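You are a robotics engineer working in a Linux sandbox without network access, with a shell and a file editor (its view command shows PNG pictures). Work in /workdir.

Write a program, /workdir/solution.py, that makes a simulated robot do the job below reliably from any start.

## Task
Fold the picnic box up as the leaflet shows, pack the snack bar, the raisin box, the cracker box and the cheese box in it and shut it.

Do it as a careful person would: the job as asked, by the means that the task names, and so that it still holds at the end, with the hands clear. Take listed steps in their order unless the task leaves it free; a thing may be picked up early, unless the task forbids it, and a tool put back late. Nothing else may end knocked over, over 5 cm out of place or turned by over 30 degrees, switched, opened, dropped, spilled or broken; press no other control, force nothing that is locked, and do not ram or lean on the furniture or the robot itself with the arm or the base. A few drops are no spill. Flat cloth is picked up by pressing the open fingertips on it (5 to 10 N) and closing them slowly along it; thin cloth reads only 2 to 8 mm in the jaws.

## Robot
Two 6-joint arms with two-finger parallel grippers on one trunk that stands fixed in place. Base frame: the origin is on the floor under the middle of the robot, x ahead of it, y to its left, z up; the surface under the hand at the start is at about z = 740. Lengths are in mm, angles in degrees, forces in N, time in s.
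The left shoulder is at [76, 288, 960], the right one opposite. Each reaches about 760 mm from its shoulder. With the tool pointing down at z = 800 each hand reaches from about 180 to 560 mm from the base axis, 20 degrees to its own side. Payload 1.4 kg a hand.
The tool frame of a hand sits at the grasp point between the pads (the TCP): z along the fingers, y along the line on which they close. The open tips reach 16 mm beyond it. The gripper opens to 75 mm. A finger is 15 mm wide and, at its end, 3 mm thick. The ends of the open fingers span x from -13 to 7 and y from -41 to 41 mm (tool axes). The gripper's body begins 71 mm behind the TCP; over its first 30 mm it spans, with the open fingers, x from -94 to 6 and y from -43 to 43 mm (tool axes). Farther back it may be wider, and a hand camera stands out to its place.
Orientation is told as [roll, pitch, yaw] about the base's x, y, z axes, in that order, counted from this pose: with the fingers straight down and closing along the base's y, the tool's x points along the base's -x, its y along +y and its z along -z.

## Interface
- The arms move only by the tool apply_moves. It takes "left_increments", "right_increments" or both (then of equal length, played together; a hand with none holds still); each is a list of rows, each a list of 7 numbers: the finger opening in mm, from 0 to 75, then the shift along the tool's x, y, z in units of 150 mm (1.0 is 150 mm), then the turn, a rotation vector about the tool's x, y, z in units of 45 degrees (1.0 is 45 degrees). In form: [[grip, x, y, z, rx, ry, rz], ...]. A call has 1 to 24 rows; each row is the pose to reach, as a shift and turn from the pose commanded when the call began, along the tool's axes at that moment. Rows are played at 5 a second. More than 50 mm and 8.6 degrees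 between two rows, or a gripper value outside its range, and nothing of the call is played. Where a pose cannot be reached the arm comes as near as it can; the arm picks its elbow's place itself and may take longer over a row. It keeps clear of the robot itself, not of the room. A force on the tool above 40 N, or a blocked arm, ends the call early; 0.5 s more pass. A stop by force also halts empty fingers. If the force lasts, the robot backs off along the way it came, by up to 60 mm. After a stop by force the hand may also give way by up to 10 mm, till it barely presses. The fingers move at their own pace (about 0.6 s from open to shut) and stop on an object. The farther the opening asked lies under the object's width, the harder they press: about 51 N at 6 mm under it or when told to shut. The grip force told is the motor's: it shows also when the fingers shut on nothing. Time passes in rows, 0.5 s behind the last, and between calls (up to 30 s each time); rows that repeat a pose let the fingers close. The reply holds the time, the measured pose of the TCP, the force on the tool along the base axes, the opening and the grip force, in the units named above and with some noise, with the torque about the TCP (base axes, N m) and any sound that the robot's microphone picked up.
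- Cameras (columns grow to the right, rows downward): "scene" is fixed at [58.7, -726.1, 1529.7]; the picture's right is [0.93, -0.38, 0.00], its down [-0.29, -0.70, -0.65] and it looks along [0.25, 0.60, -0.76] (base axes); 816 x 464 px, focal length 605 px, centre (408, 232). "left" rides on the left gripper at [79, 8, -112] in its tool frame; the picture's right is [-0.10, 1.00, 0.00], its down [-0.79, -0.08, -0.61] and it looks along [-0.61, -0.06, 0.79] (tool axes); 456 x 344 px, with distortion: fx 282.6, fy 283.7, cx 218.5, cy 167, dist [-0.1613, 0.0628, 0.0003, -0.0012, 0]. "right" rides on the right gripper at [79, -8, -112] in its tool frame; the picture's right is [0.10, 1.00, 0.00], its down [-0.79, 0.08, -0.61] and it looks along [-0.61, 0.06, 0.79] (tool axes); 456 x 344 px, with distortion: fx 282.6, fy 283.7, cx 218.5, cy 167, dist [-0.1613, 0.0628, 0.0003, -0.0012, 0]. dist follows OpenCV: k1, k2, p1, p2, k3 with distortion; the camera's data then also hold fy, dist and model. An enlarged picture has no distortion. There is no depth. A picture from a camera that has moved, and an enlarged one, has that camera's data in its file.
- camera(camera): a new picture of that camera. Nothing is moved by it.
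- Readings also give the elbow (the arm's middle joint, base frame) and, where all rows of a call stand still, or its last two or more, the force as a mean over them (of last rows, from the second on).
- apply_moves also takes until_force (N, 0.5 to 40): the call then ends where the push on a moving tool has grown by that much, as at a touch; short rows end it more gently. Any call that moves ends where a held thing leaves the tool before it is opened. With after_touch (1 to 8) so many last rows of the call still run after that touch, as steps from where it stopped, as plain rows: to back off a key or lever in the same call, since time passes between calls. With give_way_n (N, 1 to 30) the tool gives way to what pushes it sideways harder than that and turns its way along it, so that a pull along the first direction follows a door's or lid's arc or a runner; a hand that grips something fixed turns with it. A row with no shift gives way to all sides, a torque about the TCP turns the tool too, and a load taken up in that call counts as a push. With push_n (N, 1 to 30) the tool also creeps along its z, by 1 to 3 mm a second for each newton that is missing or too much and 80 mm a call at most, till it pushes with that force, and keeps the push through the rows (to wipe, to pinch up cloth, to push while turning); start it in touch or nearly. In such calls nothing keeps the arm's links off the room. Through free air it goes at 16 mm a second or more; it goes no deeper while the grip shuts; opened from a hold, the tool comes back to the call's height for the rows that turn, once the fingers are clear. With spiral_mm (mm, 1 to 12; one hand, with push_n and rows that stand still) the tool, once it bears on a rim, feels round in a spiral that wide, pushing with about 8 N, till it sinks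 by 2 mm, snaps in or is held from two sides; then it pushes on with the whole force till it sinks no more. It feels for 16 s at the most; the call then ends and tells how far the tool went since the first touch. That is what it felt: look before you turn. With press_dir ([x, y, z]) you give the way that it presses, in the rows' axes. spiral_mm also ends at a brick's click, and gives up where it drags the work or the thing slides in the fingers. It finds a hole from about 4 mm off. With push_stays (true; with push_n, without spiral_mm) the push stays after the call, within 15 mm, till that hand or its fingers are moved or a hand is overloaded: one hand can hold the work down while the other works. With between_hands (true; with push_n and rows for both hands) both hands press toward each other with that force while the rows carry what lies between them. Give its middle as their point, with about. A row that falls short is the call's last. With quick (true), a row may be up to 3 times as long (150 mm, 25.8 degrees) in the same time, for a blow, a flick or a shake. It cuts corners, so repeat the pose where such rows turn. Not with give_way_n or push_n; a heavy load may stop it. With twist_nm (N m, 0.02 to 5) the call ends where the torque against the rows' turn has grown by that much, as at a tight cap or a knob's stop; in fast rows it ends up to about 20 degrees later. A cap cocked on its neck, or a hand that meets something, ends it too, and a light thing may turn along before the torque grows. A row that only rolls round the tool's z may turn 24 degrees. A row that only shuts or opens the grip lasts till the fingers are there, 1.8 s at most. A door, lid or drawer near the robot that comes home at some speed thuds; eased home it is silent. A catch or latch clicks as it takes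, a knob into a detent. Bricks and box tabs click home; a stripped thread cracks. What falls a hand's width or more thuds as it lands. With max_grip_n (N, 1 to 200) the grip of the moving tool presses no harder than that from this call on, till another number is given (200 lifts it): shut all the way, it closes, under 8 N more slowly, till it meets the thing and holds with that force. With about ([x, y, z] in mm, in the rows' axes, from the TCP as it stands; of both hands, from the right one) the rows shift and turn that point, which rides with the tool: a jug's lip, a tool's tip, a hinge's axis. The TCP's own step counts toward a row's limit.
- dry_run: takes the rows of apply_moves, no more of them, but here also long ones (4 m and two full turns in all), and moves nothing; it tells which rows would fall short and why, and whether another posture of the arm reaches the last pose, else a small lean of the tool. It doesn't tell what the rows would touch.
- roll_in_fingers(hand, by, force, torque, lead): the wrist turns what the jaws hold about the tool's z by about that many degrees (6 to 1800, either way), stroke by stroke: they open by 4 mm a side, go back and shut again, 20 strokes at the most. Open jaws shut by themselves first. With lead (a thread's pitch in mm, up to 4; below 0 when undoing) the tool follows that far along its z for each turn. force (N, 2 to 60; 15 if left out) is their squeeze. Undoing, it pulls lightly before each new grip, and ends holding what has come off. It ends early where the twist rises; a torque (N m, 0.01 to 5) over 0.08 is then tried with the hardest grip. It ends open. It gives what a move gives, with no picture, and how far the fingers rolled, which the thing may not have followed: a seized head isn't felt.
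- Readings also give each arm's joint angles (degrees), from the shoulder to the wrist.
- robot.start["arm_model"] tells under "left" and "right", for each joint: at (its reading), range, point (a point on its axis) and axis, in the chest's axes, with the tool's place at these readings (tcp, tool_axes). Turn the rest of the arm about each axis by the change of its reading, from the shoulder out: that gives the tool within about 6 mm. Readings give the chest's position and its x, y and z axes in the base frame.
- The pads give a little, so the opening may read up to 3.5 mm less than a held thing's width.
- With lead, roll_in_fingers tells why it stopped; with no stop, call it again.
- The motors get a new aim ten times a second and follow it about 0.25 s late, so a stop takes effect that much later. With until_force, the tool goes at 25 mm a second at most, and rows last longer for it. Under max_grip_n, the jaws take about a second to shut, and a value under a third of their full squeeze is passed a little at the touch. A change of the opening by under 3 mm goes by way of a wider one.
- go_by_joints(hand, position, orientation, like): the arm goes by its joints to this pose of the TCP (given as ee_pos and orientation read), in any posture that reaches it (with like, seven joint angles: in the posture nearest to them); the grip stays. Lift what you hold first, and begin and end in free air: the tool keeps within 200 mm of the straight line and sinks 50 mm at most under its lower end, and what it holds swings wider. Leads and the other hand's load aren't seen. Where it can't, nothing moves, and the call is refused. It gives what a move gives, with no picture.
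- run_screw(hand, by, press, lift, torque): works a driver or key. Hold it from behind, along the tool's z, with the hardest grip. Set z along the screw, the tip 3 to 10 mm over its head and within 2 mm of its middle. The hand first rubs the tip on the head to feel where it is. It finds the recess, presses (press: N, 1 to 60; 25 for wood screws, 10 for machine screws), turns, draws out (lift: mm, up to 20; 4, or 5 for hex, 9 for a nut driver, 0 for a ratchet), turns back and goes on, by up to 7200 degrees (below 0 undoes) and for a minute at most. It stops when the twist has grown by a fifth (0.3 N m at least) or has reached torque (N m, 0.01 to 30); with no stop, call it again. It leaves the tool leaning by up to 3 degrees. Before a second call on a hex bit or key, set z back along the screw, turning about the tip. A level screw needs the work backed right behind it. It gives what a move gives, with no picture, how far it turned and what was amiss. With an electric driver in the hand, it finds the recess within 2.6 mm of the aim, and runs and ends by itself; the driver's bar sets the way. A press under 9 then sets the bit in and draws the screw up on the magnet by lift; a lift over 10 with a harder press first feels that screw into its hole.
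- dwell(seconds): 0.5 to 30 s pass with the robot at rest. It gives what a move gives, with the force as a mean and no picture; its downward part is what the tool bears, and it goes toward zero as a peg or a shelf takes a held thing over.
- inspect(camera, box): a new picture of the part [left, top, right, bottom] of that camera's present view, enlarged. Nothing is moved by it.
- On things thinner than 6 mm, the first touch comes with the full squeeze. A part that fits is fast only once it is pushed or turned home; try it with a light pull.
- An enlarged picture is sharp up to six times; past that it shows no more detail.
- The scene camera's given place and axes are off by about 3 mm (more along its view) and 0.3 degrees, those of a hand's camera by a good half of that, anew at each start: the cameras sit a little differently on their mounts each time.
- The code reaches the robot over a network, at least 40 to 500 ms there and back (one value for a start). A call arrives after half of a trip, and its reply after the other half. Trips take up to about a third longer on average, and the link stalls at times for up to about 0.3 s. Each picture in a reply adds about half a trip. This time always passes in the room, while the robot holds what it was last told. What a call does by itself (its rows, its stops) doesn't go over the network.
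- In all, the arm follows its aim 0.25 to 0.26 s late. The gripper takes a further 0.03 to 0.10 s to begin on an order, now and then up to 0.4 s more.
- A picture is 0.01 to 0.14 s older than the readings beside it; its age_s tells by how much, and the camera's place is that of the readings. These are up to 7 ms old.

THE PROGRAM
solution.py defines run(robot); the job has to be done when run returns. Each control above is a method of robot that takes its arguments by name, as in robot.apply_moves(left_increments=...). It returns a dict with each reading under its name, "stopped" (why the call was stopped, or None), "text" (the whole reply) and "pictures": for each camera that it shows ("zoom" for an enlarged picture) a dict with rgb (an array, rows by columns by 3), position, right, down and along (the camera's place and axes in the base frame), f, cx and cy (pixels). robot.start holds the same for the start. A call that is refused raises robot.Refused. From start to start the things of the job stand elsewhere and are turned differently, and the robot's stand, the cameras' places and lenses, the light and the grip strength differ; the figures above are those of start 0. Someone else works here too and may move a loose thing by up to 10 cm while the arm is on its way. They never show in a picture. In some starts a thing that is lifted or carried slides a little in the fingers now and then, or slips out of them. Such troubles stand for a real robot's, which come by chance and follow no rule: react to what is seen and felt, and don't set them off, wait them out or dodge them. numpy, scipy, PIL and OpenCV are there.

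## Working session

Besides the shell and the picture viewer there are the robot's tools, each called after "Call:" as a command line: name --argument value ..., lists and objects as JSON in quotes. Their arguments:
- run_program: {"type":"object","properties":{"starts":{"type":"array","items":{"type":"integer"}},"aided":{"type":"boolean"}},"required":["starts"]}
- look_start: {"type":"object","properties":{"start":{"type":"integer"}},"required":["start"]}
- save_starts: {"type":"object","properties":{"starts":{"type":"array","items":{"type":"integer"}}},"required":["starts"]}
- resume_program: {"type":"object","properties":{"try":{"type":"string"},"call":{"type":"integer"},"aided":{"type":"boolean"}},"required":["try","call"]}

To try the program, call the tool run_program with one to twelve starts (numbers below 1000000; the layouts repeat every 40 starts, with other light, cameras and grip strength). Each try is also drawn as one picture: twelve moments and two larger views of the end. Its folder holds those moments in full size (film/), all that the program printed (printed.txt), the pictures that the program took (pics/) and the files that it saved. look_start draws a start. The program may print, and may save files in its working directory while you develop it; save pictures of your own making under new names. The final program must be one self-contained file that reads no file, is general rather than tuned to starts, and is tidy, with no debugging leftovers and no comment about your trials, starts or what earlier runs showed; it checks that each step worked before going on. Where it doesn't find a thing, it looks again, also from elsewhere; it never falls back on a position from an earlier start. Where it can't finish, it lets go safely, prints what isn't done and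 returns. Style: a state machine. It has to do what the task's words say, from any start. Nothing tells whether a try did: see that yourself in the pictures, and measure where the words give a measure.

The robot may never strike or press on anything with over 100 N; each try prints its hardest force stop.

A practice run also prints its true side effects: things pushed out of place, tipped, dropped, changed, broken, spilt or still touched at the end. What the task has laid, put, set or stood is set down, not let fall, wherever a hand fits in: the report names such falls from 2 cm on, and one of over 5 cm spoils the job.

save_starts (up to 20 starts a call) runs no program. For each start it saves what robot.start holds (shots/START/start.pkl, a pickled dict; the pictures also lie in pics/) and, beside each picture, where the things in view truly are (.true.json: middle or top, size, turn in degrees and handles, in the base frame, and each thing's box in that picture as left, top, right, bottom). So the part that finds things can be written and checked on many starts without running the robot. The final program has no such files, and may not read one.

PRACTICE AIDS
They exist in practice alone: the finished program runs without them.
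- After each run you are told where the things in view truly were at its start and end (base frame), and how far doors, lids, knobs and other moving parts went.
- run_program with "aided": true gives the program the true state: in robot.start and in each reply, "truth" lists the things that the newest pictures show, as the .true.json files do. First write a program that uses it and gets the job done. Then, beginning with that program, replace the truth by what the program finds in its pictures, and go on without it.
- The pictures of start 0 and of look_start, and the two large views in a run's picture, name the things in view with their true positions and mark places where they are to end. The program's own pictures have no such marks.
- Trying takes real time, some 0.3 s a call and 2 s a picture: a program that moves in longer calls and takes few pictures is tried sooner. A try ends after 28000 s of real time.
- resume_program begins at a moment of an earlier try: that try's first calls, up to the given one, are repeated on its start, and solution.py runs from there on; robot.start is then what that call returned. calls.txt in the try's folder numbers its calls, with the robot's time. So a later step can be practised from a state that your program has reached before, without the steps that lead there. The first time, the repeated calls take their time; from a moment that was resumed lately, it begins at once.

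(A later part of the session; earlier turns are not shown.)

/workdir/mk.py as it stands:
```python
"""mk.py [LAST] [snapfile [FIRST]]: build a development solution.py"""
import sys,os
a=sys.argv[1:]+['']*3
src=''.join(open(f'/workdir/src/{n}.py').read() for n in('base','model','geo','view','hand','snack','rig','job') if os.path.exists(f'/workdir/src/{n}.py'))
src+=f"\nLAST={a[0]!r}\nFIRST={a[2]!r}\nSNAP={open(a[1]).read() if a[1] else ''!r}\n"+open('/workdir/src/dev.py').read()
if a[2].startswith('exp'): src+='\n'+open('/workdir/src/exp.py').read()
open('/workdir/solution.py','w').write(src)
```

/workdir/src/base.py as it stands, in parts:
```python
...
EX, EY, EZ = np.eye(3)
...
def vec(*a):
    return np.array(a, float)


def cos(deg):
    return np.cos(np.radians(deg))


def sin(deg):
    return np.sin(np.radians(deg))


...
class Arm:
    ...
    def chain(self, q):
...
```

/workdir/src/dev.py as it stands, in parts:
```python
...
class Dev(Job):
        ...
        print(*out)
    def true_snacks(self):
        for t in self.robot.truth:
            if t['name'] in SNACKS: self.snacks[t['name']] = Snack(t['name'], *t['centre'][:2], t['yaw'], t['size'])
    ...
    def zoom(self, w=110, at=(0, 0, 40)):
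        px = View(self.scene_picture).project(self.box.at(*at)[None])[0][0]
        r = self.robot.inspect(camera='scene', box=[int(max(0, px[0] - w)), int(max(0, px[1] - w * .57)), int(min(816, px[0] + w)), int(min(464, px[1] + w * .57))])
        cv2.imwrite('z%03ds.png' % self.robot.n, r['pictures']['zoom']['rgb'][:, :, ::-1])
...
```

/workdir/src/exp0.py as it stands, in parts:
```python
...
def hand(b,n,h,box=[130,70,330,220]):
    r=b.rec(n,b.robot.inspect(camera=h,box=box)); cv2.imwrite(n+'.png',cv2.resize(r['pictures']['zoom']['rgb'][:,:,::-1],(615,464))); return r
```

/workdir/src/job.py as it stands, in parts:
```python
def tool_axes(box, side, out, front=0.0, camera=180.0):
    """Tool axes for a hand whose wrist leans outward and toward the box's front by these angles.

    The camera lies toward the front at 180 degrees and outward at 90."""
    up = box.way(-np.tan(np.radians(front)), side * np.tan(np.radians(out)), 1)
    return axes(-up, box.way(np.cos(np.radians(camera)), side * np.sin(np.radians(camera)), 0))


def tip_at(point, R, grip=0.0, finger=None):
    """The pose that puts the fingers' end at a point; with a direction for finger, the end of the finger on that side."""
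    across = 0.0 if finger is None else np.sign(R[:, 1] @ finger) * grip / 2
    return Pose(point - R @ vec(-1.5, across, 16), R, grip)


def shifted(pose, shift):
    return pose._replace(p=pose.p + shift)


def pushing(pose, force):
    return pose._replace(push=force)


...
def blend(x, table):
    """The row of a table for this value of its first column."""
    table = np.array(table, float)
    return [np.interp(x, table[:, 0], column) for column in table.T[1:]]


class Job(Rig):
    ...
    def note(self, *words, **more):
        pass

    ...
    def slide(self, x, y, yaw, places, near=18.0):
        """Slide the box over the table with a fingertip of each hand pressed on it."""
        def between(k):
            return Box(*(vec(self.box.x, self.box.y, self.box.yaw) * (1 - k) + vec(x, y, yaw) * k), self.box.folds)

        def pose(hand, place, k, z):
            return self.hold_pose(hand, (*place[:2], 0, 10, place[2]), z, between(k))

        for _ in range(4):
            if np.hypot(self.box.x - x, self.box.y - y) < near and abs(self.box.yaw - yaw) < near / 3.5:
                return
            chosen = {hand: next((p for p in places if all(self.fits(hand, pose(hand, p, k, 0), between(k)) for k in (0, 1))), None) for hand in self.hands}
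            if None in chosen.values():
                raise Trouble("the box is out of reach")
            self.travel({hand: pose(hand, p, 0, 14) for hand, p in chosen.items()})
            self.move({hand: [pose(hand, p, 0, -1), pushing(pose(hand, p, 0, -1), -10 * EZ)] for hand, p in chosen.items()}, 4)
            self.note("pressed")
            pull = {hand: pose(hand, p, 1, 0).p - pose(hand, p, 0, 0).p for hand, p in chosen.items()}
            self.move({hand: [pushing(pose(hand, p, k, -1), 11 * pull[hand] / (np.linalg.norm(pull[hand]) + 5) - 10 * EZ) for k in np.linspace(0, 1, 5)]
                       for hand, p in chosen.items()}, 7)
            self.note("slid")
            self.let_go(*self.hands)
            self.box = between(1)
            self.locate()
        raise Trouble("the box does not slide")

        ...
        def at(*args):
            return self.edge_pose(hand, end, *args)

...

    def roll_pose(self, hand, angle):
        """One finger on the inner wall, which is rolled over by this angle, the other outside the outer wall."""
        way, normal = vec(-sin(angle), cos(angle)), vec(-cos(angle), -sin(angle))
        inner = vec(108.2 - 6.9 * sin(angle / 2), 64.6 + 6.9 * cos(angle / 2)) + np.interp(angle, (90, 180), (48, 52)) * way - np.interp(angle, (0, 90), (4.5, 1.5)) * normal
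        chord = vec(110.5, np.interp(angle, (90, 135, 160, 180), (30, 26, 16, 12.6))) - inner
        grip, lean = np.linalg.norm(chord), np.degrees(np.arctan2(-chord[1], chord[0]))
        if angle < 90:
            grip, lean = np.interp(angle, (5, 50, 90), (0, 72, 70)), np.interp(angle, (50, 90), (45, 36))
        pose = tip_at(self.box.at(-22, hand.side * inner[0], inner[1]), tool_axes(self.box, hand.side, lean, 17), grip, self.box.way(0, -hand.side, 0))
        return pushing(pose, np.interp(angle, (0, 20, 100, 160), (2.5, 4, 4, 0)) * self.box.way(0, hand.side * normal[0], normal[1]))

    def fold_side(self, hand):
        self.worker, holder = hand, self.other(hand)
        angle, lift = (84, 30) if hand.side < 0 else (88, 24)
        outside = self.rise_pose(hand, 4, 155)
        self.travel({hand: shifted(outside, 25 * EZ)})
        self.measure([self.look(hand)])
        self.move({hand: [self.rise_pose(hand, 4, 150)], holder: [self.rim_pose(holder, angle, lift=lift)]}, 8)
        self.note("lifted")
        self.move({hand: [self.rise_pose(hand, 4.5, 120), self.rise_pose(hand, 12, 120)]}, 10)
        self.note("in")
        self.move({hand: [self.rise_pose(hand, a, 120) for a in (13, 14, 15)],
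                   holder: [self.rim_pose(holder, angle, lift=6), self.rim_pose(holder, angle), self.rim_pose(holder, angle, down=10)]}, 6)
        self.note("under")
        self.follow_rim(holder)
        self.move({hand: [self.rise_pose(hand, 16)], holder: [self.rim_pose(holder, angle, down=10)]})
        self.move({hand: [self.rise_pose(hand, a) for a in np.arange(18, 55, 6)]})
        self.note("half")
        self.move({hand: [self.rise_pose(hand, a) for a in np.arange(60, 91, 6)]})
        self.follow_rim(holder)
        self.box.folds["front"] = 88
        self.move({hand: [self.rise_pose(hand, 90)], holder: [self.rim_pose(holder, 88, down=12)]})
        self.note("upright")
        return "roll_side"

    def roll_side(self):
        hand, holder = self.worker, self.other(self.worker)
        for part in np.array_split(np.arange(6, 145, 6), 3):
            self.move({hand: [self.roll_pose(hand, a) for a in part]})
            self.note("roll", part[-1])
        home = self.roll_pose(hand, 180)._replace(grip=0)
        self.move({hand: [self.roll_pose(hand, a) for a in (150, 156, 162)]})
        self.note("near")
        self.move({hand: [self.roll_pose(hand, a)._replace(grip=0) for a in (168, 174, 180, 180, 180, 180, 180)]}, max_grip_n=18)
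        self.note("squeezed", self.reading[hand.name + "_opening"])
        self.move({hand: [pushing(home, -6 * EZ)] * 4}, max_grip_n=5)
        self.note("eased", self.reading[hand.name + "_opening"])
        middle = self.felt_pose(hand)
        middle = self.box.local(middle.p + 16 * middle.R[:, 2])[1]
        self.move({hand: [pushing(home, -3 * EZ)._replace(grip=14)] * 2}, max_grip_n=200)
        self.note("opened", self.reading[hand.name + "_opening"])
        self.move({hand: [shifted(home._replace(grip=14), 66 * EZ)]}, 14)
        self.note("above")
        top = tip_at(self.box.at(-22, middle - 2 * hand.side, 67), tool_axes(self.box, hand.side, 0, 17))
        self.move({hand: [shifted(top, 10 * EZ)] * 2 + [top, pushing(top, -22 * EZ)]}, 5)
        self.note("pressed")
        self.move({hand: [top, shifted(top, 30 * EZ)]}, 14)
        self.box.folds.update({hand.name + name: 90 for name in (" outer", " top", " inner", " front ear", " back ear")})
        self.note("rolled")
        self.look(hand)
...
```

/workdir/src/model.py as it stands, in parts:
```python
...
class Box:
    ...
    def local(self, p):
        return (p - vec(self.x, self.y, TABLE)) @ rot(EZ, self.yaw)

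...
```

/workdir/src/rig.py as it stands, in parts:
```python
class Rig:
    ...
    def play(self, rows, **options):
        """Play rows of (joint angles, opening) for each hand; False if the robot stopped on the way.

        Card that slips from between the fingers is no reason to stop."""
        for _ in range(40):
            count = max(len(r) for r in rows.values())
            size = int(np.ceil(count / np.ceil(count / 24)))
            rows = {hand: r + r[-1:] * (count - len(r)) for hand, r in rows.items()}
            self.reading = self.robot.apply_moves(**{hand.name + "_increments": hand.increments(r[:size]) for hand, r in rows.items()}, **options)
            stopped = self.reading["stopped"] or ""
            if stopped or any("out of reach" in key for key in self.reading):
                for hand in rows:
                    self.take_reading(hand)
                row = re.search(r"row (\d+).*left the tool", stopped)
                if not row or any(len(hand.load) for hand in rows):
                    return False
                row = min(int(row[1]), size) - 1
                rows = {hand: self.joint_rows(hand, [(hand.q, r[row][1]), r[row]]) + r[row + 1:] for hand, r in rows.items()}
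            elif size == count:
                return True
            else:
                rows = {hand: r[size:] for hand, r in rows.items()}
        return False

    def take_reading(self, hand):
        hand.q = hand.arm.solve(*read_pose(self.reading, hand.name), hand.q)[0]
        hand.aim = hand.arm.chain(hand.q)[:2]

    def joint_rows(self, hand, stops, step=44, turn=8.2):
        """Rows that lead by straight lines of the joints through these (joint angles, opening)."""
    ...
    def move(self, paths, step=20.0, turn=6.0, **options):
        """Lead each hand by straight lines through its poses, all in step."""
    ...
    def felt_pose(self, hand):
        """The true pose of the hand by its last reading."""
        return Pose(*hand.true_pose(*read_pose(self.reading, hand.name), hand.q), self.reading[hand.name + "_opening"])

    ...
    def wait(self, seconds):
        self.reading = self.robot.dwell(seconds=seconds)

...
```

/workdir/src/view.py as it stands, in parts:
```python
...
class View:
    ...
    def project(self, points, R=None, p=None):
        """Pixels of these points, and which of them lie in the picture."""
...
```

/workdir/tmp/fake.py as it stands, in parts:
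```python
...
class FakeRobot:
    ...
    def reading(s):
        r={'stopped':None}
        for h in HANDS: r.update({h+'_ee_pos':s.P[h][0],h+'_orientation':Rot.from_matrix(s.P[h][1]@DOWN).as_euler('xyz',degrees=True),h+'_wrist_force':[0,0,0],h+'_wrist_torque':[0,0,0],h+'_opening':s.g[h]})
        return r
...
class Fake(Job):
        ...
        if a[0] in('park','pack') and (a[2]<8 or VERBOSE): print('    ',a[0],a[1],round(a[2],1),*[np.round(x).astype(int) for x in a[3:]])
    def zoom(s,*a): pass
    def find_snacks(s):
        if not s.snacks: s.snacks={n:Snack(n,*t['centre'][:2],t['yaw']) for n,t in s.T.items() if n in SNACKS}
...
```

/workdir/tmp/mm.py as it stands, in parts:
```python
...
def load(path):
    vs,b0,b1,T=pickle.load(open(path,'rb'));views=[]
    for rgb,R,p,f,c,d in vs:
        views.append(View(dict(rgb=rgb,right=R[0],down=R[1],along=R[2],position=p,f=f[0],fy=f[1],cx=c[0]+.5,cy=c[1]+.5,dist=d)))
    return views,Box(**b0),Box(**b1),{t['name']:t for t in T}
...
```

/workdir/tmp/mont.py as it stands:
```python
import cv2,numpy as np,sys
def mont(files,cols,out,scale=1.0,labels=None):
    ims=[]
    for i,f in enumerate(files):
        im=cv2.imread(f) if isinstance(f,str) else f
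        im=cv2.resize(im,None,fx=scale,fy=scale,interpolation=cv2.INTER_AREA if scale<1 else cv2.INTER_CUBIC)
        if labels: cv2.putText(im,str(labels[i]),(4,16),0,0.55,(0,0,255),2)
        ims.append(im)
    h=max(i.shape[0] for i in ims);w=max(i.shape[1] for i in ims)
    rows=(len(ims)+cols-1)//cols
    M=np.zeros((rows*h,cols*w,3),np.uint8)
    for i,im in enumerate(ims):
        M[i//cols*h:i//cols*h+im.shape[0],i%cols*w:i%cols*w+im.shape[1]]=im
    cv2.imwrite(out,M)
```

```bash
cd /workdir; grep -A14 "roll_side 175" runs/050_start36/printed.txt | cut -c1-200
```

```text
== roll_side 175 t 343.3
176 roll 48 tip [-23, -94, 83] d [-1, 2, 2] a 0 F [-1, -1, 1] H 13 | 410 -2 -2 RI13 RT34 LFE88 RFE90 RO90 fr88 RBE92 LBE75 ba80
177 roll 96 tip [-23, -86, 45] d [-1, -4, -3] a 0 F [0, -1, 0] H 13 | 410 -2 -2 RFE90 RT76 RI22 RO90 LFE88 RBE97 fr88 LBE75 ba82
178 roll 144 tip [-22, -93, 24] d [0, -2, -1] a 0 F [-3, -2, 2] H 14 | 410 -2 -1 RFE90 RI70 RO89 RT75 LFE88 RBE91 fr88 LBE75 ba83
179 near tip [-22, -100, 16] d [0, -2, 0] a 0 F [0, 0, 2] H 12 | 411 -2 -1 RFE90 RI86 RO89 RT76 LFE88 RBE89 fr88 LBE75 ba83
180 squeezed 8.7 tip [-22, -107, 14] d [0, -2, 1] a 0 F [0, -1, 5] H 13 | 411 -2 -1 RFE90 RO90 RI110 RT70 LFE88 RBE90 fr88 LBE75 ba84
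181 eased 8.7 tip [-22, -107, 13] d [0, -2, 1] a 0 F [1, 0, 13] H 12 | 411 -2 -1 RFE90 RO90 RI110 RT70 LFE88 RBE90 fr88 LBE75 ba84
182 opened 13.9 tip [-23, -105, 11] d [-1, 0, -2] a 0 F [0, 0, 0] H 13 | 411 -2 -1 RFE90 RO90 RI106 LFE88 RT69 RBE90 fr88 LBE75 ba84
183 above tip [-23, -106, 77] d [-1, -1, -1] a 0 F [0, -2, -2] H 12 | 411 -3 -1 tilt 1 RI62 LFE88 RT44 RFE89 RO67 fr88 RBE86 LBE75
184 pressed tip [-26, -99, 63] d [-4, 7, -4] a 1 F [-1, 2, 25] H 11 | 411 -3 -1 RI74 LFE88 RFE89 RT41 RO68 fr88 RBE102 LBE75 ba84
185 rolled tip [-22, -105, 95] d [0, 0, -2] a 0 F [0, 0, 0] H 12 | 411 -3 -1 LFE88 RI61 fr88 RFE89 RT42 RO51 RBE84 LBE75
== second_side 189 t 366.3
193 rim 2.5 tip [-66, -58, 39] d [2, 0, -1] a 0 F [1, 0, 16] H 1 | 414 -4 -2 RFE89 fr87 RI61 RO50 RT36 RBE83 ba83 LFE88
195 measure 24 est 415.4 -10.9 -1.1 {} sd [1.8, 1.1, 0.4] | 414 -4 -2 RFE89 fr87 RI61 RO50 RT36 RBE83 ba83 LFE88
196 lifted tip [-21, 259, 8] d [1, 1, 0] a 0 F [0, 0, 1] H 0 | 415 -11 -1 tilt 9 RFE89 fr79 RI61 RO50 RT36 RBE83 ba82 LFE88
```

View /workdir/start0/pics/000_scene.png

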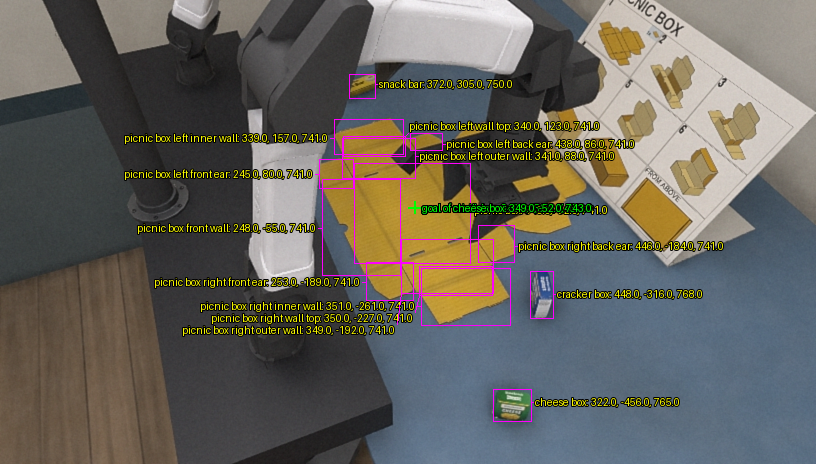

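```bash
cd /workdir; python3 - <<'E'
import pickle
L=pickle.load(open('runs/050_start36/log.pkl','rb'))
for n,name,r,q in L:
    if n in (179,180,181,182,206,207,208,209):
        h='right' if n<200 else 'left'
        T={t['name']:t for t in r.get('truth',[])}
        print(n,name,r.get('time_s'),r[h+'_finger_force'],r[h+'_opening'],r[h+'_ee_pos'],[ (k[11:],round(t['now'],1)) for k,t in T.items() if 'now' in t and h in k and 'wall' in k])
print([t for t in r['truth'] if 'left inner' in t['name'] or 'left wall top' in t['name']])
E
ls runs/00*/pics | head -20; ls runs | head -8
```

```text
179 apply_moves 352.4 1.8 25.5 [375.4, -93.8, 774.1] [('right inner wall', 86.3), ('right outer wall', 88.8), ('right wall top', 76.2)]
180 apply_moves 354.4 25.7 8.7 [375.3, -100.4, 770.8] [('right outer wall', 90.3), ('right inner wall', 110.2), ('right wall top', 69.9)]
181 apply_moves 355.8 25.6 8.7 [374.8, -100.6, 770.3] [('right outer wall', 90.3), ('right inner wall', 110.2), ('right wall top', 69.9)]
182 apply_moves 356.8 1.0 13.9 [373.8, -98.6, 768.0] [('right outer wall', 89.7), ('right inner wall', 106.5), ('right wall top', 69.1)]
206 apply_moves 395.3 1.0 26.0 [394.0, 93.0, 770.4] [('left inner wall', 92.7), ('left outer wall', 88.8), ('left wall top', 68.6)]
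207 apply_moves 397.4 22.7 8.9 [395.0, 100.5, 767.6] [('left outer wall', 90.0), ('left inner wall', 110.5), ('left wall top', 69.6)]
208 apply_moves 398.7 22.3 8.9 [394.5, 100.7, 766.4] [('left outer wall', 90.0), ('left inner wall', 110.4), ('left wall top', 69.6)]
209 apply_moves 399.7 0.8 14.1 [393.8, 101.2, 764.7] [('left outer wall', 89.9), ('left inner wall', 109.7), ('left wall top', 68.1)]
[{'name': 'picnic box left inner wall', 'centre': [418.0, 109.0, 812.0], 'handles': [[418.0, 89.0, 824.0]], 'moves': 'turns', 'axis': [1.0, 0.03, 0.0], 'pivot': [417.0, 136.0, 796.0], 'now': 62.0, 'shut_open': [90.0, 0.0]}, {'name': 'picnic box left wall top', 'centre': [417.0, 135.0, 793.0], 'moves': 'turns', 'axis': [1.0, 0.03, 0.0], 'pivot': [417.0, 135.0, 789.0], 'now': 38.3, 'shut_open': [90.0, 0.0]}]
runs/003_start22/pics:
000_left.json
000_left.png
000_right.json
000_right.png
000_scene.json
000_scene.png
001_zoom.json
001_zoom.png
002_zoom.json
002_zoom.png
003_zoom.json
003_zoom.png
004_zoom.json
004_zoom.png
005_zoom.json
005_zoom.png
006_zoom.json
006_zoom.png
007_scene.json
003_start22
004_start0
005_start0
006_start0
007_start0
008_start0
009_start0
010_start0
```

```bash
cd /workdir; python3 - <<'E'
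s=open('src/job.py').read()
a=s.index("    def roll_pose(self, hand, angle):")
b=s.index("    def fold_side(self, hand):")
s=s[:a]+'''    def roll_pose(self, hand, angle):
        """One finger on the inner wall, which is rolled over by this angle, the other outside the outer wall.

        It first presses close to the wall's top, so that the outer crease takes most of the fold and later drives the tabs in."""
        radius, top, lean, force = blend(angle, ((0, 42, 0, 45, 2.5), (30, 34, 27, 45, 4), (60, 24, 54, 45, 6), (90, 16, 82, 42, 9), (112, 16, 98, 36, 10),
                                                 (126, 31, 98, 22, 6), (140, 45, 98, 8, 3), (155, 52, 95, 2, 1), (166, 52, 82, 0, 0), (180, 52, 72, 0, 0)))
        way, normal = vec(-sin(angle), cos(angle)), vec(-cos(angle), -sin(angle))
        inner = vec(108.2 - 6.9 * sin(top), 64.6 + 6.9 * cos(top)) + radius * way - np.interp(angle, (0, 90), (4.5, 1.5)) * normal
        grip = (110.5 - inner[0]) / cos(lean) if angle >= 105 else np.interp(angle, (5, 40, 105), (0, 55, 33))
        pose = tip_at(self.box.at(-22, hand.side * inner[0], inner[1]), tool_axes(self.box, hand.side, lean, 17), grip, self.box.way(0, -hand.side, 0))
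        return pushing(pose, force * self.box.way(0, hand.side * normal[0], normal[1]))

'''+s[b:]
a=s.index("        for part in np.array_split(np.arange(6, 145, 6), 3):")
b=s.index("        middle = self.felt_pose(hand)")
s=s[:a]+'''        for part in np.array_split(np.arange(6, 115, 6), 2):
            self.move({hand: [self.roll_pose(hand, a) for a in part]})
            self.note("roll", part[-1])
        self.wait(2)
        self.note("held")
        home = self.roll_pose(hand, 180)._replace(grip=0)
        self.move({hand: [self.roll_pose(hand, a) for a in range(120, 157, 6)]})
        self.note("near")
        self.move({hand: [pushing(self.roll_pose(hand, a), 3 * EZ)._replace(grip=0) for a in (162, 168, 174, 180, 180, 180, 180)]}, max_grip_n=14)
        self.note("squeezed", self.reading[hand.name + "_opening"], self.reading[hand.name + "_finger_force"])
        self.move({hand: [pushing(home, -8 * EZ)] * 3})
        self.note("eased", self.reading[hand.name + "_opening"])
'''+s[b:]
open('src/job.py','w').write(s)
E
V=1 python3 tmp/fake.py "[36]" square_up pack | tail -4; python3 mk.py pack runs/048_start36/snap_first_side_166.txt
```

```text
  crease_front   t  36 cpu  1 stand/arm/table/leaf [ 90 152   7 500] lim [126  51  25  11  28  20] miss 0.0 
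  first_ears     t  42 cpu  1 stand/arm/table/leaf [ 47 101  40 500] lim [125  79  29  32  30  20] miss 0.0 
  second_ears    t  37 cpu  1 stand/arm/table/leaf [ 70 101  40 500] lim [132  79  37  47  33  20] miss 0.0 
  first_side     t  16 cpu  1 stand/arm/table/leaf [116 156  30 500] lim [131  63  43  34  36  27] miss 0.0 Traceback (most recent call last):
  File "/workdir/tmp/fake.py", line 67, in <module>
    J=make(k);print(k,round(J.box.x),round(J.box.y),round(J.box.yaw));go(J,sys.argv[2],sys.argv[3] if len(sys.argv)>3 else 'done',len(eval(sys.argv[1]))<4)
                                                                      ~~^^^^^^^^^^^^^^^^^^^^^^^^^^^^^^^^^^^^^^^^^^^^^^^^^^^^^^^^^^^^^^^^^^^^^^^^^^^^^^^^^^^
  File "/workdir/tmp/fake.py", line 60, in go
    try: nxt=getattr(J,state)()
             ~~~~~~~~~~~~~~~~^^
  File "<string>", line 1335, in roll_side
KeyError: 'right_finger_force'
```

Call:
resume_program --try "048_start36" --call 166 --aided true

```text
start 36: the program ran to its end; ended at 421 s after 57 calls; force stops 0; side effects: none; picture: runs/051_start36/film.png
truly, at the start (base frame, mm): picnic box middle [418.0, 38.0, 741.0], turned -93.0 degrees; snack bar middle [623.0, 368.0, 750.0], turned 67.0 degrees; picnic box inside top [422.0, 38.0, 743.0], turned -93.0 degrees; raisin box middle [390.0, 379.0, 768.0], turned -180.0 degrees; cracker box middle [508.0, -349.0, 768.0], turned -51.0 degrees; cheese box middle [389.0, -328.0, 765.0], turned 152.0 degrees; picnic box left outer wall middle [425.0, 178.0, 741.0], turned to 0.0 degrees (shut 90.0, open 0.0); picnic box left wall top middle [427.0, 212.0, 741.0], turned to 0.0 degrees (shut 90.0, open 0.0); picnic box left front ear middle [328.0, 177.0, 741.0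], turned to -0.0 degrees (shut 90.0, open 0.0); picnic box left inner wall middle [429.0, 247.0, 741.0], turned to 0.0 degrees (shut 90.0, open 0.0); picnic box left back ear middle [522.0, 168.0, 741.0], turned to 0.0 degrees (shut 90.0, open 0.0); picnic box front wall middle [321.0, 43.0, 741.0], turned to 0.0 degrees (shut 90.0, open 0.0); picnic box right front ear middle [315.0, -92.0, 741.0], turned to -0.0 degrees (shut 90.0, open 0.0); picnic box back wall middle [516.0, 33.0, 741.0], turned to -0.0 degrees (shut 90.0, open 0.0); picnic box right outer wall middle [411.0, -102.0, 741.0], turned to 0.0 degrees (shut 90.0, open 0.0); picnic box right wall top middle [409.0, -137.0, 741.0], turned to 0.0 degrees (shut 90.0, open 0.0)
truly, at the end (base frame, mm): picnic box middle [397.0, -28.0, 741.0], turned -97.0 degrees; snack bar middle [381.0, 461.0, 750.0], turned 45.0 degrees; picnic box inside top [401.0, -28.0, 743.0], turned -97.0 degrees; raisin box middle [503.0, 467.0, 768.0], turned -165.0 degrees; cracker box middle [393.0, -453.0, 768.0], turned -15.0 degrees; cheese box middle [505.0, -455.0, 765.0], turned 164.0 degrees; picnic box right lid wing middle [462.0, -157.0, 870.0], turned to 0.0 degrees (shut 90.0, open 0.0); picnic box right inner wall middle [382.0, -146.0, 806.0], turned to 60.3 degrees (shut 90.0, open 0.0); picnic box right wall top middle [379.0, -175.0, 793.0], turned to 51.1 degrees (shut 90.0, open 0.0); picnic box left wall top middle [415.0, 119.0, 794.0], turned to 50.6 degrees (shut 90.0, open 0.0); picnic box left inner wall middle [411.0, 89.0, 807.0], turned to 59.6 degrees (shut 90.0, open 0.0); picnic box left front ear middle [364.0, 85.0, 779.0], turned to 85.1 degrees (shut 90.0, open 0.0); picnic box right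 outer wall middle [381.0, -156.0, 765.0], turned to 49.1 degrees (shut 90.0, open 0.0); picnic box right back ear middle [423.0, -140.0, 775.0], turned to 82.7 degrees (shut 90.0, open 0.0); picnic box right front ear middle [338.0, -127.0, 779.0], turned to 88.1 degrees (shut 90.0, open 0.0); picnic box left outer wall middle [413.0, 100.0, 766.0], turned to 50.8 degrees (shut 90.0, open 0.0)
truly, parts that move: picnic box left outer wall turns from 90 (shut) to 0 (open) degrees: 0 at the start, 0 to 90.4 on the way, 50.8 at the end; picnic box left wall top turns from 90 (shut) to 0 (open) degrees: 0 at the start, 0 to 97.5 on the way, 50.6 at the end; picnic box left front ear turns from 90 (shut) to 0 (open) degrees: -0 at the start, -0 to 90.1 on the way, 85.1 at the end; picnic box left inner wall turns from 90 (shut) to 0 (open) degrees: 0 at the start, 0 to 108.9 on the way, 59.6 at the end; picnic box left back ear turns from 90 (shut) to 0 (open) degrees: 0 at the start, 0 to 94.6 on the way, 89.6 at the end; picnic box front wall turns from 90 (shut) to 0 (open) degrees: 0 at the start, 0 to 88.7 on the way, 87.9 at the end; picnic box right front ear turns from 90 (shut) to 0 (open) degrees: -0 at the start, -0 to 89.8 on the way, 88.1 at the end; picnic box back wall turns from 90 (shut) to 0 (open) degrees: -0 at the start, -0 to 86.1 on the way, 83.5 at the end
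E86 LT4 RI60 RO50 LO7 RT51 RBE83 LBE75 LFE88
200 under tip [-8, 216, 31] d [14, -9, 3] a 3 F [3, 3, -1] H 18 | 412 -32 -2 LI5 fr88 RFE86 LT6 RI60 RO50 LO10 RT51 RBE83 LBE75 LFE88
200 follow [408.6, -27.5, -1.4] tip [-8, 216, 31] d [14, -9, 3] a 3 F [3, 3, -1] H 18 | 412 -32 -2 LI5 fr88 RFE86 LT6 RI60 RO50 LO10 RT51 RBE83 LBE75 LFE88
202 half tip [-13, 166, 96] d [9, -10, 10] a 4 F [4, 3, -2] H 13 | 412 -32 -2 LI8 fr88 RFE86 LT9 RI60 LO48 RO50 LFE88 RT51 LBE78 RBE83
203 follow [409.2, -29.5, -1.6] tip [-14, 104, 121] d [8, -9, 11] a 4 F [-4, 2, -1] H 12 | 412 -32 -2 LI7 fr88 RFE86 LT8 RI60 LO81 LFE89 RO50 RT51 LBE87
204 upright tip [-15, 104, 122] d [7, -8, 13] a 4 F [-1, 2, 0] H 12 | 412 -32 -2 LI6 fr88 RFE86 LT7 RI60 LO82 LFE89 RO50 RT51 LBE88
== roll_side 204 t 389.6
205 roll 60 tip [-14, 90, 76] d [8, -10, 11] a 4 F [2, 1, 2] H 12 | 412 -32 -2 LT30 LI12 LFE90 LO90 fr88 RFE86 LBE92 RI60 RO50 RT51
206 roll 114 tip [-14, 90, 56] d [8, -8, 7] a 4 F [-2, 0, 7] H 13 | 412 -32 -2 LT75 LFE89 LI19 LO88 fr88 RFE86 LBE95 RI60 RO50 RT51 RBE83
207 held tip [-14, 90, 56] d [8, -7, 7] a 3 F [-2, 0, 7] H 12 | 412 -32 -2 LT76 LFE89 LI19 LO88 fr88 RFE86 LBE94 RI60 RO50 RT51 RBE83
208 near tip [-9, 84, 30] d [13, -11, 13] a 3 F [1, -1, 0] H 14 | 412 -32 -2 LI49 LO89 LFE90 LT98 LBE89 fr88 RFE86 RI60 RO50 RT51 RBE84
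209 squeezed 20.9 12.1 tip [-7, 90, 29] d [15, -15, 14] a 4 F [2, -2, 0] H 12 | 412 -32 -2 LI65 LO89 LFE90 LT97 LBE90 fr88 RFE86 RI60 RO50 RT51 RBE84
210 eased 20.7 tip [-9, 90, 27] d [13, -15, 12] a 4 F [1, -1, 13] H 12 | 412 -33 -2 LI65 LO89 LFE90 LT97 LBE90 fr88 RFE86 RI60 RO50 RT51 RBE84
211 opened 19.0 tip [-8, 90, 28] d [14, -15, 13] a 4 F [0, 0, 8] H 14 | 412 -33 -2 LI73 LO89 LFE90 LT91 LBE90 fr88 RFE86 RI60 RO50 RT51 RBE84
   ! 212 stopped in row 5 (left hand): the held thing left the tool; the commanded pose is now the 
   ! 213 stopped in row 1 (left hand): the held thing left the tool; the commanded pose is now the 
214 above tip [-16, 103, 82] d [6, -2, 1] a 1 F [-3, 2, -1] H 0 | 415 -16 0 tilt 6 LT79 LFE89 LI76 LO88 fr86 RFE88 LBE89 RI60 RO50 RT51
215 pressed tip [-23, 92, 59] d [-1, 4, -8] a 1 F [0, 1, 21] H -2 | 409 -35 -1 LT83 LFE90 LI84 LO89 fr88 RFE88 LBE90 RI60 RO50 RT51
216 rolled tip [-20, 98, 93] d [2, 10, -4] a 2 F [3, 0, -5] H 5 | 411 -17 0 tilt 8 LT72 LFE90 LI101 LO90 fr88 RFE88 LBE90 RI60 RO50 RT51
223 measure 36 est 385.7 -20.8 -10.0 {} sd [0.7, 0.8, 0.3] | 397 -28 -7 RI60 RT51 LT51 LI60 LFE85 RO49 RBE83 RFE88 LO51
== pack 223 t 420.2
```

```bash
cd /workdir; grep -A12 "== roll_side" runs/051_start36/printed.txt | cut -c1-200
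```

```text
== roll_side 175 t 343.1
176 roll 60 tip [-24, -96, 66] d [-2, 4, 1] a 0 F [2, 0, 3] H 16 | 410 -4 -2 RT52 RI12 RFE90 LFE88 RO90 fr88 RBE93 LBE75 ba80
177 roll 114 tip [-24, -104, 43] d [-2, -7, -6] a 1 F [-1, 0, 5] H 15 | 410 -4 -2 RFE90 RT92 RO89 RI38 LFE88 RBE92 fr88 LBE75 ba85
178 held tip [-24, -105, 42] d [-2, -8, -7] a 1 F [-1, 2, 3] H 15 | 410 -4 -2 RFE89 RT95 RO88 RI36 LFE88 RBE89 fr88 LBE75 ba86
179 near tip [-23, -96, 17] d [-1, -1, 1] a 0 F [-2, -1, 2] H 14 | 410 -4 -2 RFE90 RI57 RO89 RT98 LFE88 RBE90 fr88 LBE75 ba86
180 squeezed 25.1 8.8 tip [-21, -101, 17] d [1, 5, 2] a 1 F [1, 1, 1] H 16 | 410 -4 -2 RFE90 RI67 RO89 RT95 LFE88 RBE90 fr88 LBE75 ba86
181 eased 25.3 tip [-22, -101, 15] d [0, 5, 1] a 1 F [1, 0, 14] H 15 | 410 -4 -2 RFE90 RI67 RO89 RT95 LFE88 RBE90 fr88 LBE75 ba86
   ! 182 stopped in row 2 (right hand): the held thing left the tool; the commanded pose is now the
   ! 183 stopped in row 1 (right hand): the held thing left the tool; the commanded pose is now the
184 opened 14.1 tip [-25, -107, 13] d [-3, -1, -2] a 0 F [0, 0, 1] H 1 | 411 -4 -2 RFE90 RO90 RI109 LFE88 RT70 RBE90 fr87 LBE75 ba86
185 above tip [-23, -105, 79] d [-1, 0, -1] a 0 F [1, 0, -1] H 0 | 411 -4 -2 RT70 LFE88 RFE90 RI109 RO90 fr87 RBE90 LBE75
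186 pressed tip [-34, -103, 54] d [-12, -4, -13] a 2 F [3, 2, 3] H 0 | 410 -6 -2 RFE90 RT70 LFE88 RI109 RO90 fr87 RBE90 LBE75
187 rolled tip [-23, -100, 96] d [-2, -1, -1] a 0 F [0, 0, -1] H 0 | 409 -7 -2 LFE88 RT70 fr87 RFE90 RI109 RO90 RBE90 LBE75
--
== roll_side 204 t 389.6
205 roll 60 tip [-14, 90, 76] d [8, -10, 11] a 4 F [2, 1, 2] H 12 | 412 -32 -2 LT30 LI12 LFE90 LO90 fr88 RFE86 LBE92 RI60 RO50 RT51
206 roll 114 tip [-14, 90, 56] d [8, -8, 7] a 4 F [-2, 0, 7] H 13 | 412 -32 -2 LT75 LFE89 LI19 LO88 fr88 RFE86 LBE95 RI60 RO50 RT51 RBE83
207 held tip [-14, 90, 56] d [8, -7, 7] a 3 F [-2, 0, 7] H 12 | 412 -32 -2 LT76 LFE89 LI19 LO88 fr88 RFE86 LBE94 RI60 RO50 RT51 RBE83
208 near tip [-9, 84, 30] d [13, -11, 13] a 3 F [1, -1, 0] H 14 | 412 -32 -2 LI49 LO89 LFE90 LT98 LBE89 fr88 RFE86 RI60 RO50 RT51 RBE84
209 squeezed 20.9 12.1 tip [-7, 90, 29] d [15, -15, 14] a 4 F [2, -2, 0] H 12 | 412 -32 -2 LI65 LO89 LFE90 LT97 LBE90 fr88 RFE86 RI60 RO50 RT51 RBE84
210 eased 20.7 tip [-9, 90, 27] d [13, -15, 12] a 4 F [1, -1, 13] H 12 | 412 -33 -2 LI65 LO89 LFE90 LT97 LBE90 fr88 RFE86 RI60 RO50 RT51 RBE84
211 opened 19.0 tip [-8, 90, 28] d [14, -15, 13] a 4 F [0, 0, 8] H 14 | 412 -33 -2 LI73 LO89 LFE90 LT91 LBE90 fr88 RFE86 RI60 RO50 RT51 RBE84
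   ! 212 stopped in row 5 (left hand): the held thing left the tool; the commanded pose is now the 
   ! 213 stopped in row 1 (left hand): the held thing left the tool; the commanded pose is now the 
214 above tip [-16, 103, 82] d [6, -2, 1] a 1 F [-3, 2, -1] H 0 | 415 -16 0 tilt 6 LT79 LFE89 LI76 LO88 fr86 RFE88 LBE89 RI60 RO50 RT51
215 pressed tip [-23, 92, 59] d [-1, 4, -8] a 1 F [0, 1, 21] H -2 | 409 -35 -1 LT83 LFE90 LI84 LO89 fr88 RFE88 LBE90 RI60 RO50 RT51
216 rolled tip [-20, 98, 93] d [2, 10, -4] a 2 F [3, 0, -5] H 5 | 411 -17 0 tilt 8 LT72 LFE90 LI101 LO90 fr88 RFE88 LBE90 RI60 RO50 RT51
```

```bash
cd /workdir; python3 - <<'E'
import pickle
L=pickle.load(open('runs/051_start36/log.pkl','rb'))
for n,name,r,q in L:
    if n in (182,183): print(r['stopped'])
    if n in range(179,190):
        h='right'
        T={t['name']:t for t in r.get('truth',[])}
        print(n,name,r.get('time_s'),r.get(h+'_finger_force'),r.get(h+'_opening'),r.get('left_ee_pos'),[ (k[11:],round(t['now'],1)) for k,t in T.items() if 'now' in t and h in k and 'wall' in k])
E
ls runs/046_start36/*.pkl; cat tmp/mm.py | head -30
```

```text
179 apply_moves 353.5 0.6 31.7 [347.7, 74.0, 787.4] [('right inner wall', 57.4), ('right outer wall', 88.9), ('right wall top', 98.1)]
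180 apply_moves 355.5 8.8 25.1 [347.8, 73.9, 787.4] [('right inner wall', 66.8), ('right outer wall', 89.1), ('right wall top', 95.2)]
181 apply_moves 356.9 9.0 25.3 [347.8, 73.9, 787.3] [('right inner wall', 67.0), ('right outer wall', 89.1), ('right wall top', 95.1)]
stopped in row 2 (right hand): the held thing left the tool; the commanded pose is now the measured one
182 apply_moves 358.5 0.0 14.1 [348.6, 72.8, 788.7] [('right outer wall', 89.8), ('right inner wall', 109.0), ('right wall top', 69.6)]
stopped in row 1 (right hand): the held thing left the tool; the commanded pose is now the measured one
183 apply_moves 359.3 0.1 14.1 [348.8, 72.8, 788.9] [('right outer wall', 89.8), ('right inner wall', 109.0), ('right wall top', 69.5)]
184 apply_moves 360.1 0.0 14.1 [348.8, 72.8, 788.9] [('right outer wall', 89.8), ('right inner wall', 109.0), ('right wall top', 69.5)]
185 apply_moves 361.7 0.1 14.1 [348.8, 72.8, 788.9] [('right wall top', 69.5), ('right inner wall', 109.0), ('right outer wall', 89.9)]
186 apply_moves 364.2 43.4 0.0 [349.0, 72.3, 789.1] [('right wall top', 69.5), ('right inner wall', 108.9), ('right outer wall', 89.9)]
187 apply_moves 366.2 44.0 0.0 [349.1, 71.4, 789.1] [('right wall top', 69.5), ('right inner wall', 108.8), ('right outer wall', 89.8)]
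188 camera None None None None [('right wall top', 69.5), ('right inner wall', 108.8), ('right outer wall', 89.8)]
189 apply_moves 367.3 44.0 0.0 [356.5, 65.6, 797.3] [('right inner wall', 62.2), ('right wall top', 51.2), ('right outer wall', 51.3)]
runs/046_start36/log.pkl
runs/046_start36/m071.pkl
runs/046_start36/m075.pkl
runs/046_start36/m081.pkl
runs/046_start36/m097.pkl
"""offline re-measure: load(path) -> views, box before, box after, truth"""
import sys,os,pickle,json,time,glob
sys.path.insert(0,'/workdir/tmp')
from mont import mont
exec(''.join(open(f'/workdir/src/{n}.py').read() for n in('base','model','geo','view','hand','snack','rig','job') if os.path.exists(f'/workdir/src/{n}.py')))
exec(open('/workdir/src/dev.py').read().split('class Dev')[0])
def load(path):
    vs,b0,b1,T=pickle.load(open(path,'rb'));views=[]
    for rgb,R,p,f,c,d in vs:
        views.append(View(dict(rgb=rgb,right=R[0],down=R[1],along=R[2],position=p,f=f[0],fy=f[1],cx=c[0]+.5,cy=c[1]+.5,dist=d)))
    return views,Box(**b0),Box(**b1),{t['name']:t for t in T}
def show(b): return (round(float(b.x),1),round(float(b.y),1),round(float(b.yaw),1),{short(k):round(float(v)) for k,v in b.folds.items()})
```

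```bash
cd /workdir; ls runs/04[2-8]*/m*.pkl | tr '\n' ' '; python3 - <<'E'
exec(open('tmp/mm.py').read())
import glob
ims=[]
for p in sorted(glob.glob('runs/04[2346]*/m*.pkl'))[:60]:
    views,b0,b1,T=load(p)
    for v in views:
        if v.size[0]>500: continue
        for s in (1,-1):
            c=b1.at(-35,s*101.5,3); px,ok=v.project(c[None]); d=np.linalg.norm(v.p-c)
            if ok[0] and d<230:
                U,V=np.meshgrid(np.arange(-60,-10,.2),np.arange(90,115,.2))
                P=np.array([b1.at(u,s*w,3) for u,w in zip(U.ravel(),V.ravel())]); q=v.project(P)[0].reshape(*U.shape,2).astype(np.float32)
                ims.append((d,cv2.remap(v.rgb[:,:,::-1],q[...,0],q[...,1],cv2.INTER_CUBIC)))
ims.sort(key=lambda a:a[0]);print([round(a[0]) for a in ims])
ims=[a[1] for a in ims[:6]]
cv2.imwrite('tmp/m1.png',np.vstack([np.hstack(ims[:3]),np.hstack(ims[3:6])]))
E
```

```text
runs/042_start36/m031.pkl runs/042_start36/m060.pkl runs/043_start36/m046.pkl runs/043_start36/m052.pkl runs/043_start36/m074.pkl runs/043_start36/m079.pkl runs/043_start36/m085.pkl runs/043_start36/m104.pkl runs/044_start36/m143.pkl runs/045_start36/m139.pkl runs/046_start36/m071.pkl runs/046_start36/m075.pkl runs/046_start36/m081.pkl runs/046_start36/m097.pkl runs/047_start36/m068.pkl runs/047_start36/m075.pkl runs/047_start36/m082.pkl runs/047_start36/m086.pkl runs/047_start36/m092.pkl runs/047_start36/m108.pkl runs/047_start36/m143.pkl runs/047_start36/m168.pkl runs/048_start36/m073.pkl runs/048_start36/m111.pkl runs/048_start36/m117.pkl runs/048_start36/m133.pkl runs/048_start36/m168.pkl runs/048_start36/m193.pkl [224, 224, 226, 227]Traceback (most recent call last):
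  File "<stdin>", line 16, in <module>
    return _nx.concatenate(arrs, 0, dtype=dtype, casting=casting)
           ~~~~~~~~~~~~~~~^^^^^^^^^^^^^^^^^^^^^^^^^^^^^^^^^^^^^^^
ValueError: all the input array dimensions except for the concatenation axis must match exactly, but along dimension 1, the array at index 0 has size 750 and the array at index 1 has size 250
```

```bash
cd /workdir; python3 - <<'E'
import pickle,glob
seen=set()
for p in sorted(glob.glob('runs/*/log.pkl')):
    try: L=pickle.load(open(p,'rb'))
    except Exception as e: continue
    for row in L:
        if not isinstance(row,(tuple,list)): continue
        for r in row:
            if isinstance(r,dict):
                for k,v in r.items():
                    if 'reach' in k or (k=='stopped' and v):
                        import re
                        key=re.sub(r'[-\d.]+','#',k+str(v))[:150]
                        if key not in seen: seen.add(key); print(p[5:8],k,':',str(v)[:300])
E
grep -rh "out of reach" runs/*/printed.txt | cut -c1-250 | sort | uniq | head
```

```text
008 stopped : stopped in row 7 (left hand): the force on the tool passed its limit at 40 N (the readings are from after the stop); the commanded pose is now the measured one
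011 right hand out of reach, approached as far as the arm can : row 5 (row 5: the arm would meet the robot's body; short by 4.0 mm and 2.0 degrees)
012 stopped : stopped in row 5 (left hand): the force on the tool changed by as much as was asked; the commanded pose now lies on the row's line, as far along as the tool got
012 stopped : stopped in row 4 (right hand): the force on the tool changed by as much as was asked; the commanded pose now lies on the row's line, as far along as the tool got
014 left hand out of reach, approached as far as the arm can : row 6 (row 6: joint 4 at its end (1 is at the shoulder); short by 30.0 mm and 6.0 degrees)
014 right hand out of reach, approached as far as the arm can : row 8 (row 8: the arm would meet the other arm; short by 6.0 mm and 3.0 degrees)
014 stopped : stopped in row 4 (right hand): the arm was blocked (forearm on the other arm); the commanded pose is now the measured one
031 stopped : stopped in row 3 (left hand): the held thing left the tool; the commanded pose is now the measured one
031 stopped : stopped in row 8 (right hand): the force on the tool passed its limit at 40 N (the readings are from after the stop); the commanded pose is now the measured one
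039 left hand out of reach, approached as far as the arm can : row 4 (row 4: the arm can't take that pose from this posture; short by 3.0 mm and 0.0 degrees)
051 stopped : stopped in row 2 (right hand): the held thing left the tool; the commanded pose is now the measured one
```

```bash
cd /workdir; python3 - <<'E'
s=open('src/rig.py').read()
a=s.index("            stopped = self.reading[\"stopped\"] or \"\"")
b=s.index("                row = min(int(row[1]), size) - 1")
s=s[:a]+'''            stopped = self.reading["stopped"] or ""
            if stopped or any("out of reach" in key for key in self.reading):
                still = {hand: (hand.q, hand.goal) for hand in self.hands if stopped and hand not in rows}
                for hand in [*rows, *still]:
                    self.take_reading(hand)
                row = re.search(r"row (\\d+).*left the tool", stopped)
                if not row or any(len(hand.load) for hand in rows):
                    return False
                for hand, (q, goal) in still.items():
                    self.play({hand: self.joint_rows(hand, [(hand.q, hand.grip), (q, hand.grip)])})
                    hand.goal = goal
'''+s[b:]
s=s.replace("        hand.aim = hand.arm.chain(hand.q)[:2]\n","        hand.aim, hand.goal = hand.arm.chain(hand.q)[:2], None\n")
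open('src/rig.py','w').write(s)
s=open('src/job.py').read()
a=s.index("        self.move({hand: [pushing(self.roll_pose(hand, a), 3 * EZ)._replace(grip=0)")
b=s.index("        self.move({hand: [shifted(home._replace(grip=14), 66 * EZ)]}, 14)")
s=s[:a]+'''        self.tab(hand)
        self.move({hand: [pushing(self.roll_pose(hand, a), 3 * EZ) for a in (162, 168, 174)]})
        self.tab(hand)
        for g in (13, 12.3, 11.6, 10.9, 10.2, 9.5, 8.8, 8, 5, 10.5, 12) if hand.side < 0 else (9.5, 9.5, 0, 14):
            self.move({hand: [home._replace(grip=g)] * 2})
            self.tab(hand, g)
        middle = self.felt_pose(hand)
        middle = self.box.local(middle.p + 16 * middle.R[:, 2])[1]
        self.move({hand: [home._replace(grip=16)] * 2})
        self.note("opened", self.reading[hand.name + "_opening"])
'''+s[b:]
s=s.replace('''        self.note("pressed")
        self.move({hand: [top,''','''        self.note("pressed")
        self.tab(hand)
        self.move({hand: [top,''')
open('src/job.py','w').write(s)
d=open('src/dev.py').read()
d=d.replace("    def true_snacks(self):",'''    def tab(self, hand, *w):
        T = {t['name'][11:]: t.get('now') for t in self.robot.truth}; o, t, i = (T.get(hand.name + n, 0) for n in (' outer wall', ' wall top', ' inner wall'))
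        p = vec(108.2, 1.5) + 63.1 * vec(cos(o), sin(o)) + 6.9 * vec(cos(o + t), sin(o + t)) + 63.8 * vec(cos(o + t + i), sin(o + t + i))
        print(self.robot.n, 'tab', *w, o, t, i, p.round(1), 'open', self.reading[hand.name + '_opening'], self.reading[hand.name + '_finger_force'], [int(x) for x in self.reading[hand.name + '_wrist_force']])
    def true_snacks(self):''')
open('src/dev.py','w').write(d)
f=open('tmp/fake.py').read()
f=f.replace("h+'_opening':s.g[h]","h+'_opening':s.g[h],h+'_finger_force':0").replace("    def zoom(s,*a): pass","    def zoom(s,*a): pass\n    def tab(s,*a): pass")
open('tmp/fake.py','w').write(f)
E
V=1 python3 tmp/fake.py "[36]" square_up pack | tail -4; python3 mk.py pack runs/048_start36/snap_first_side_166.txt
```

```text
  first_side     t  16 cpu  1 stand/arm/table/leaf [116 156  30 500] lim [131  63  43  34  36  27] miss 0.0 
  roll_side      t  36 cpu  0 stand/arm/table/leaf [ 86  69  82 500] lim [134  83  44  49  47  60] miss 0.0 
  second_side    t  21 cpu  1 stand/arm/table/leaf [100 157  30 500] lim [126  65  43  33  36  55] miss 0.0 
  roll_side      t  28 cpu  0 stand/arm/table/leaf [ 67  68  82 500] lim [132  88  38  51  45  64] miss 0.0 
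```

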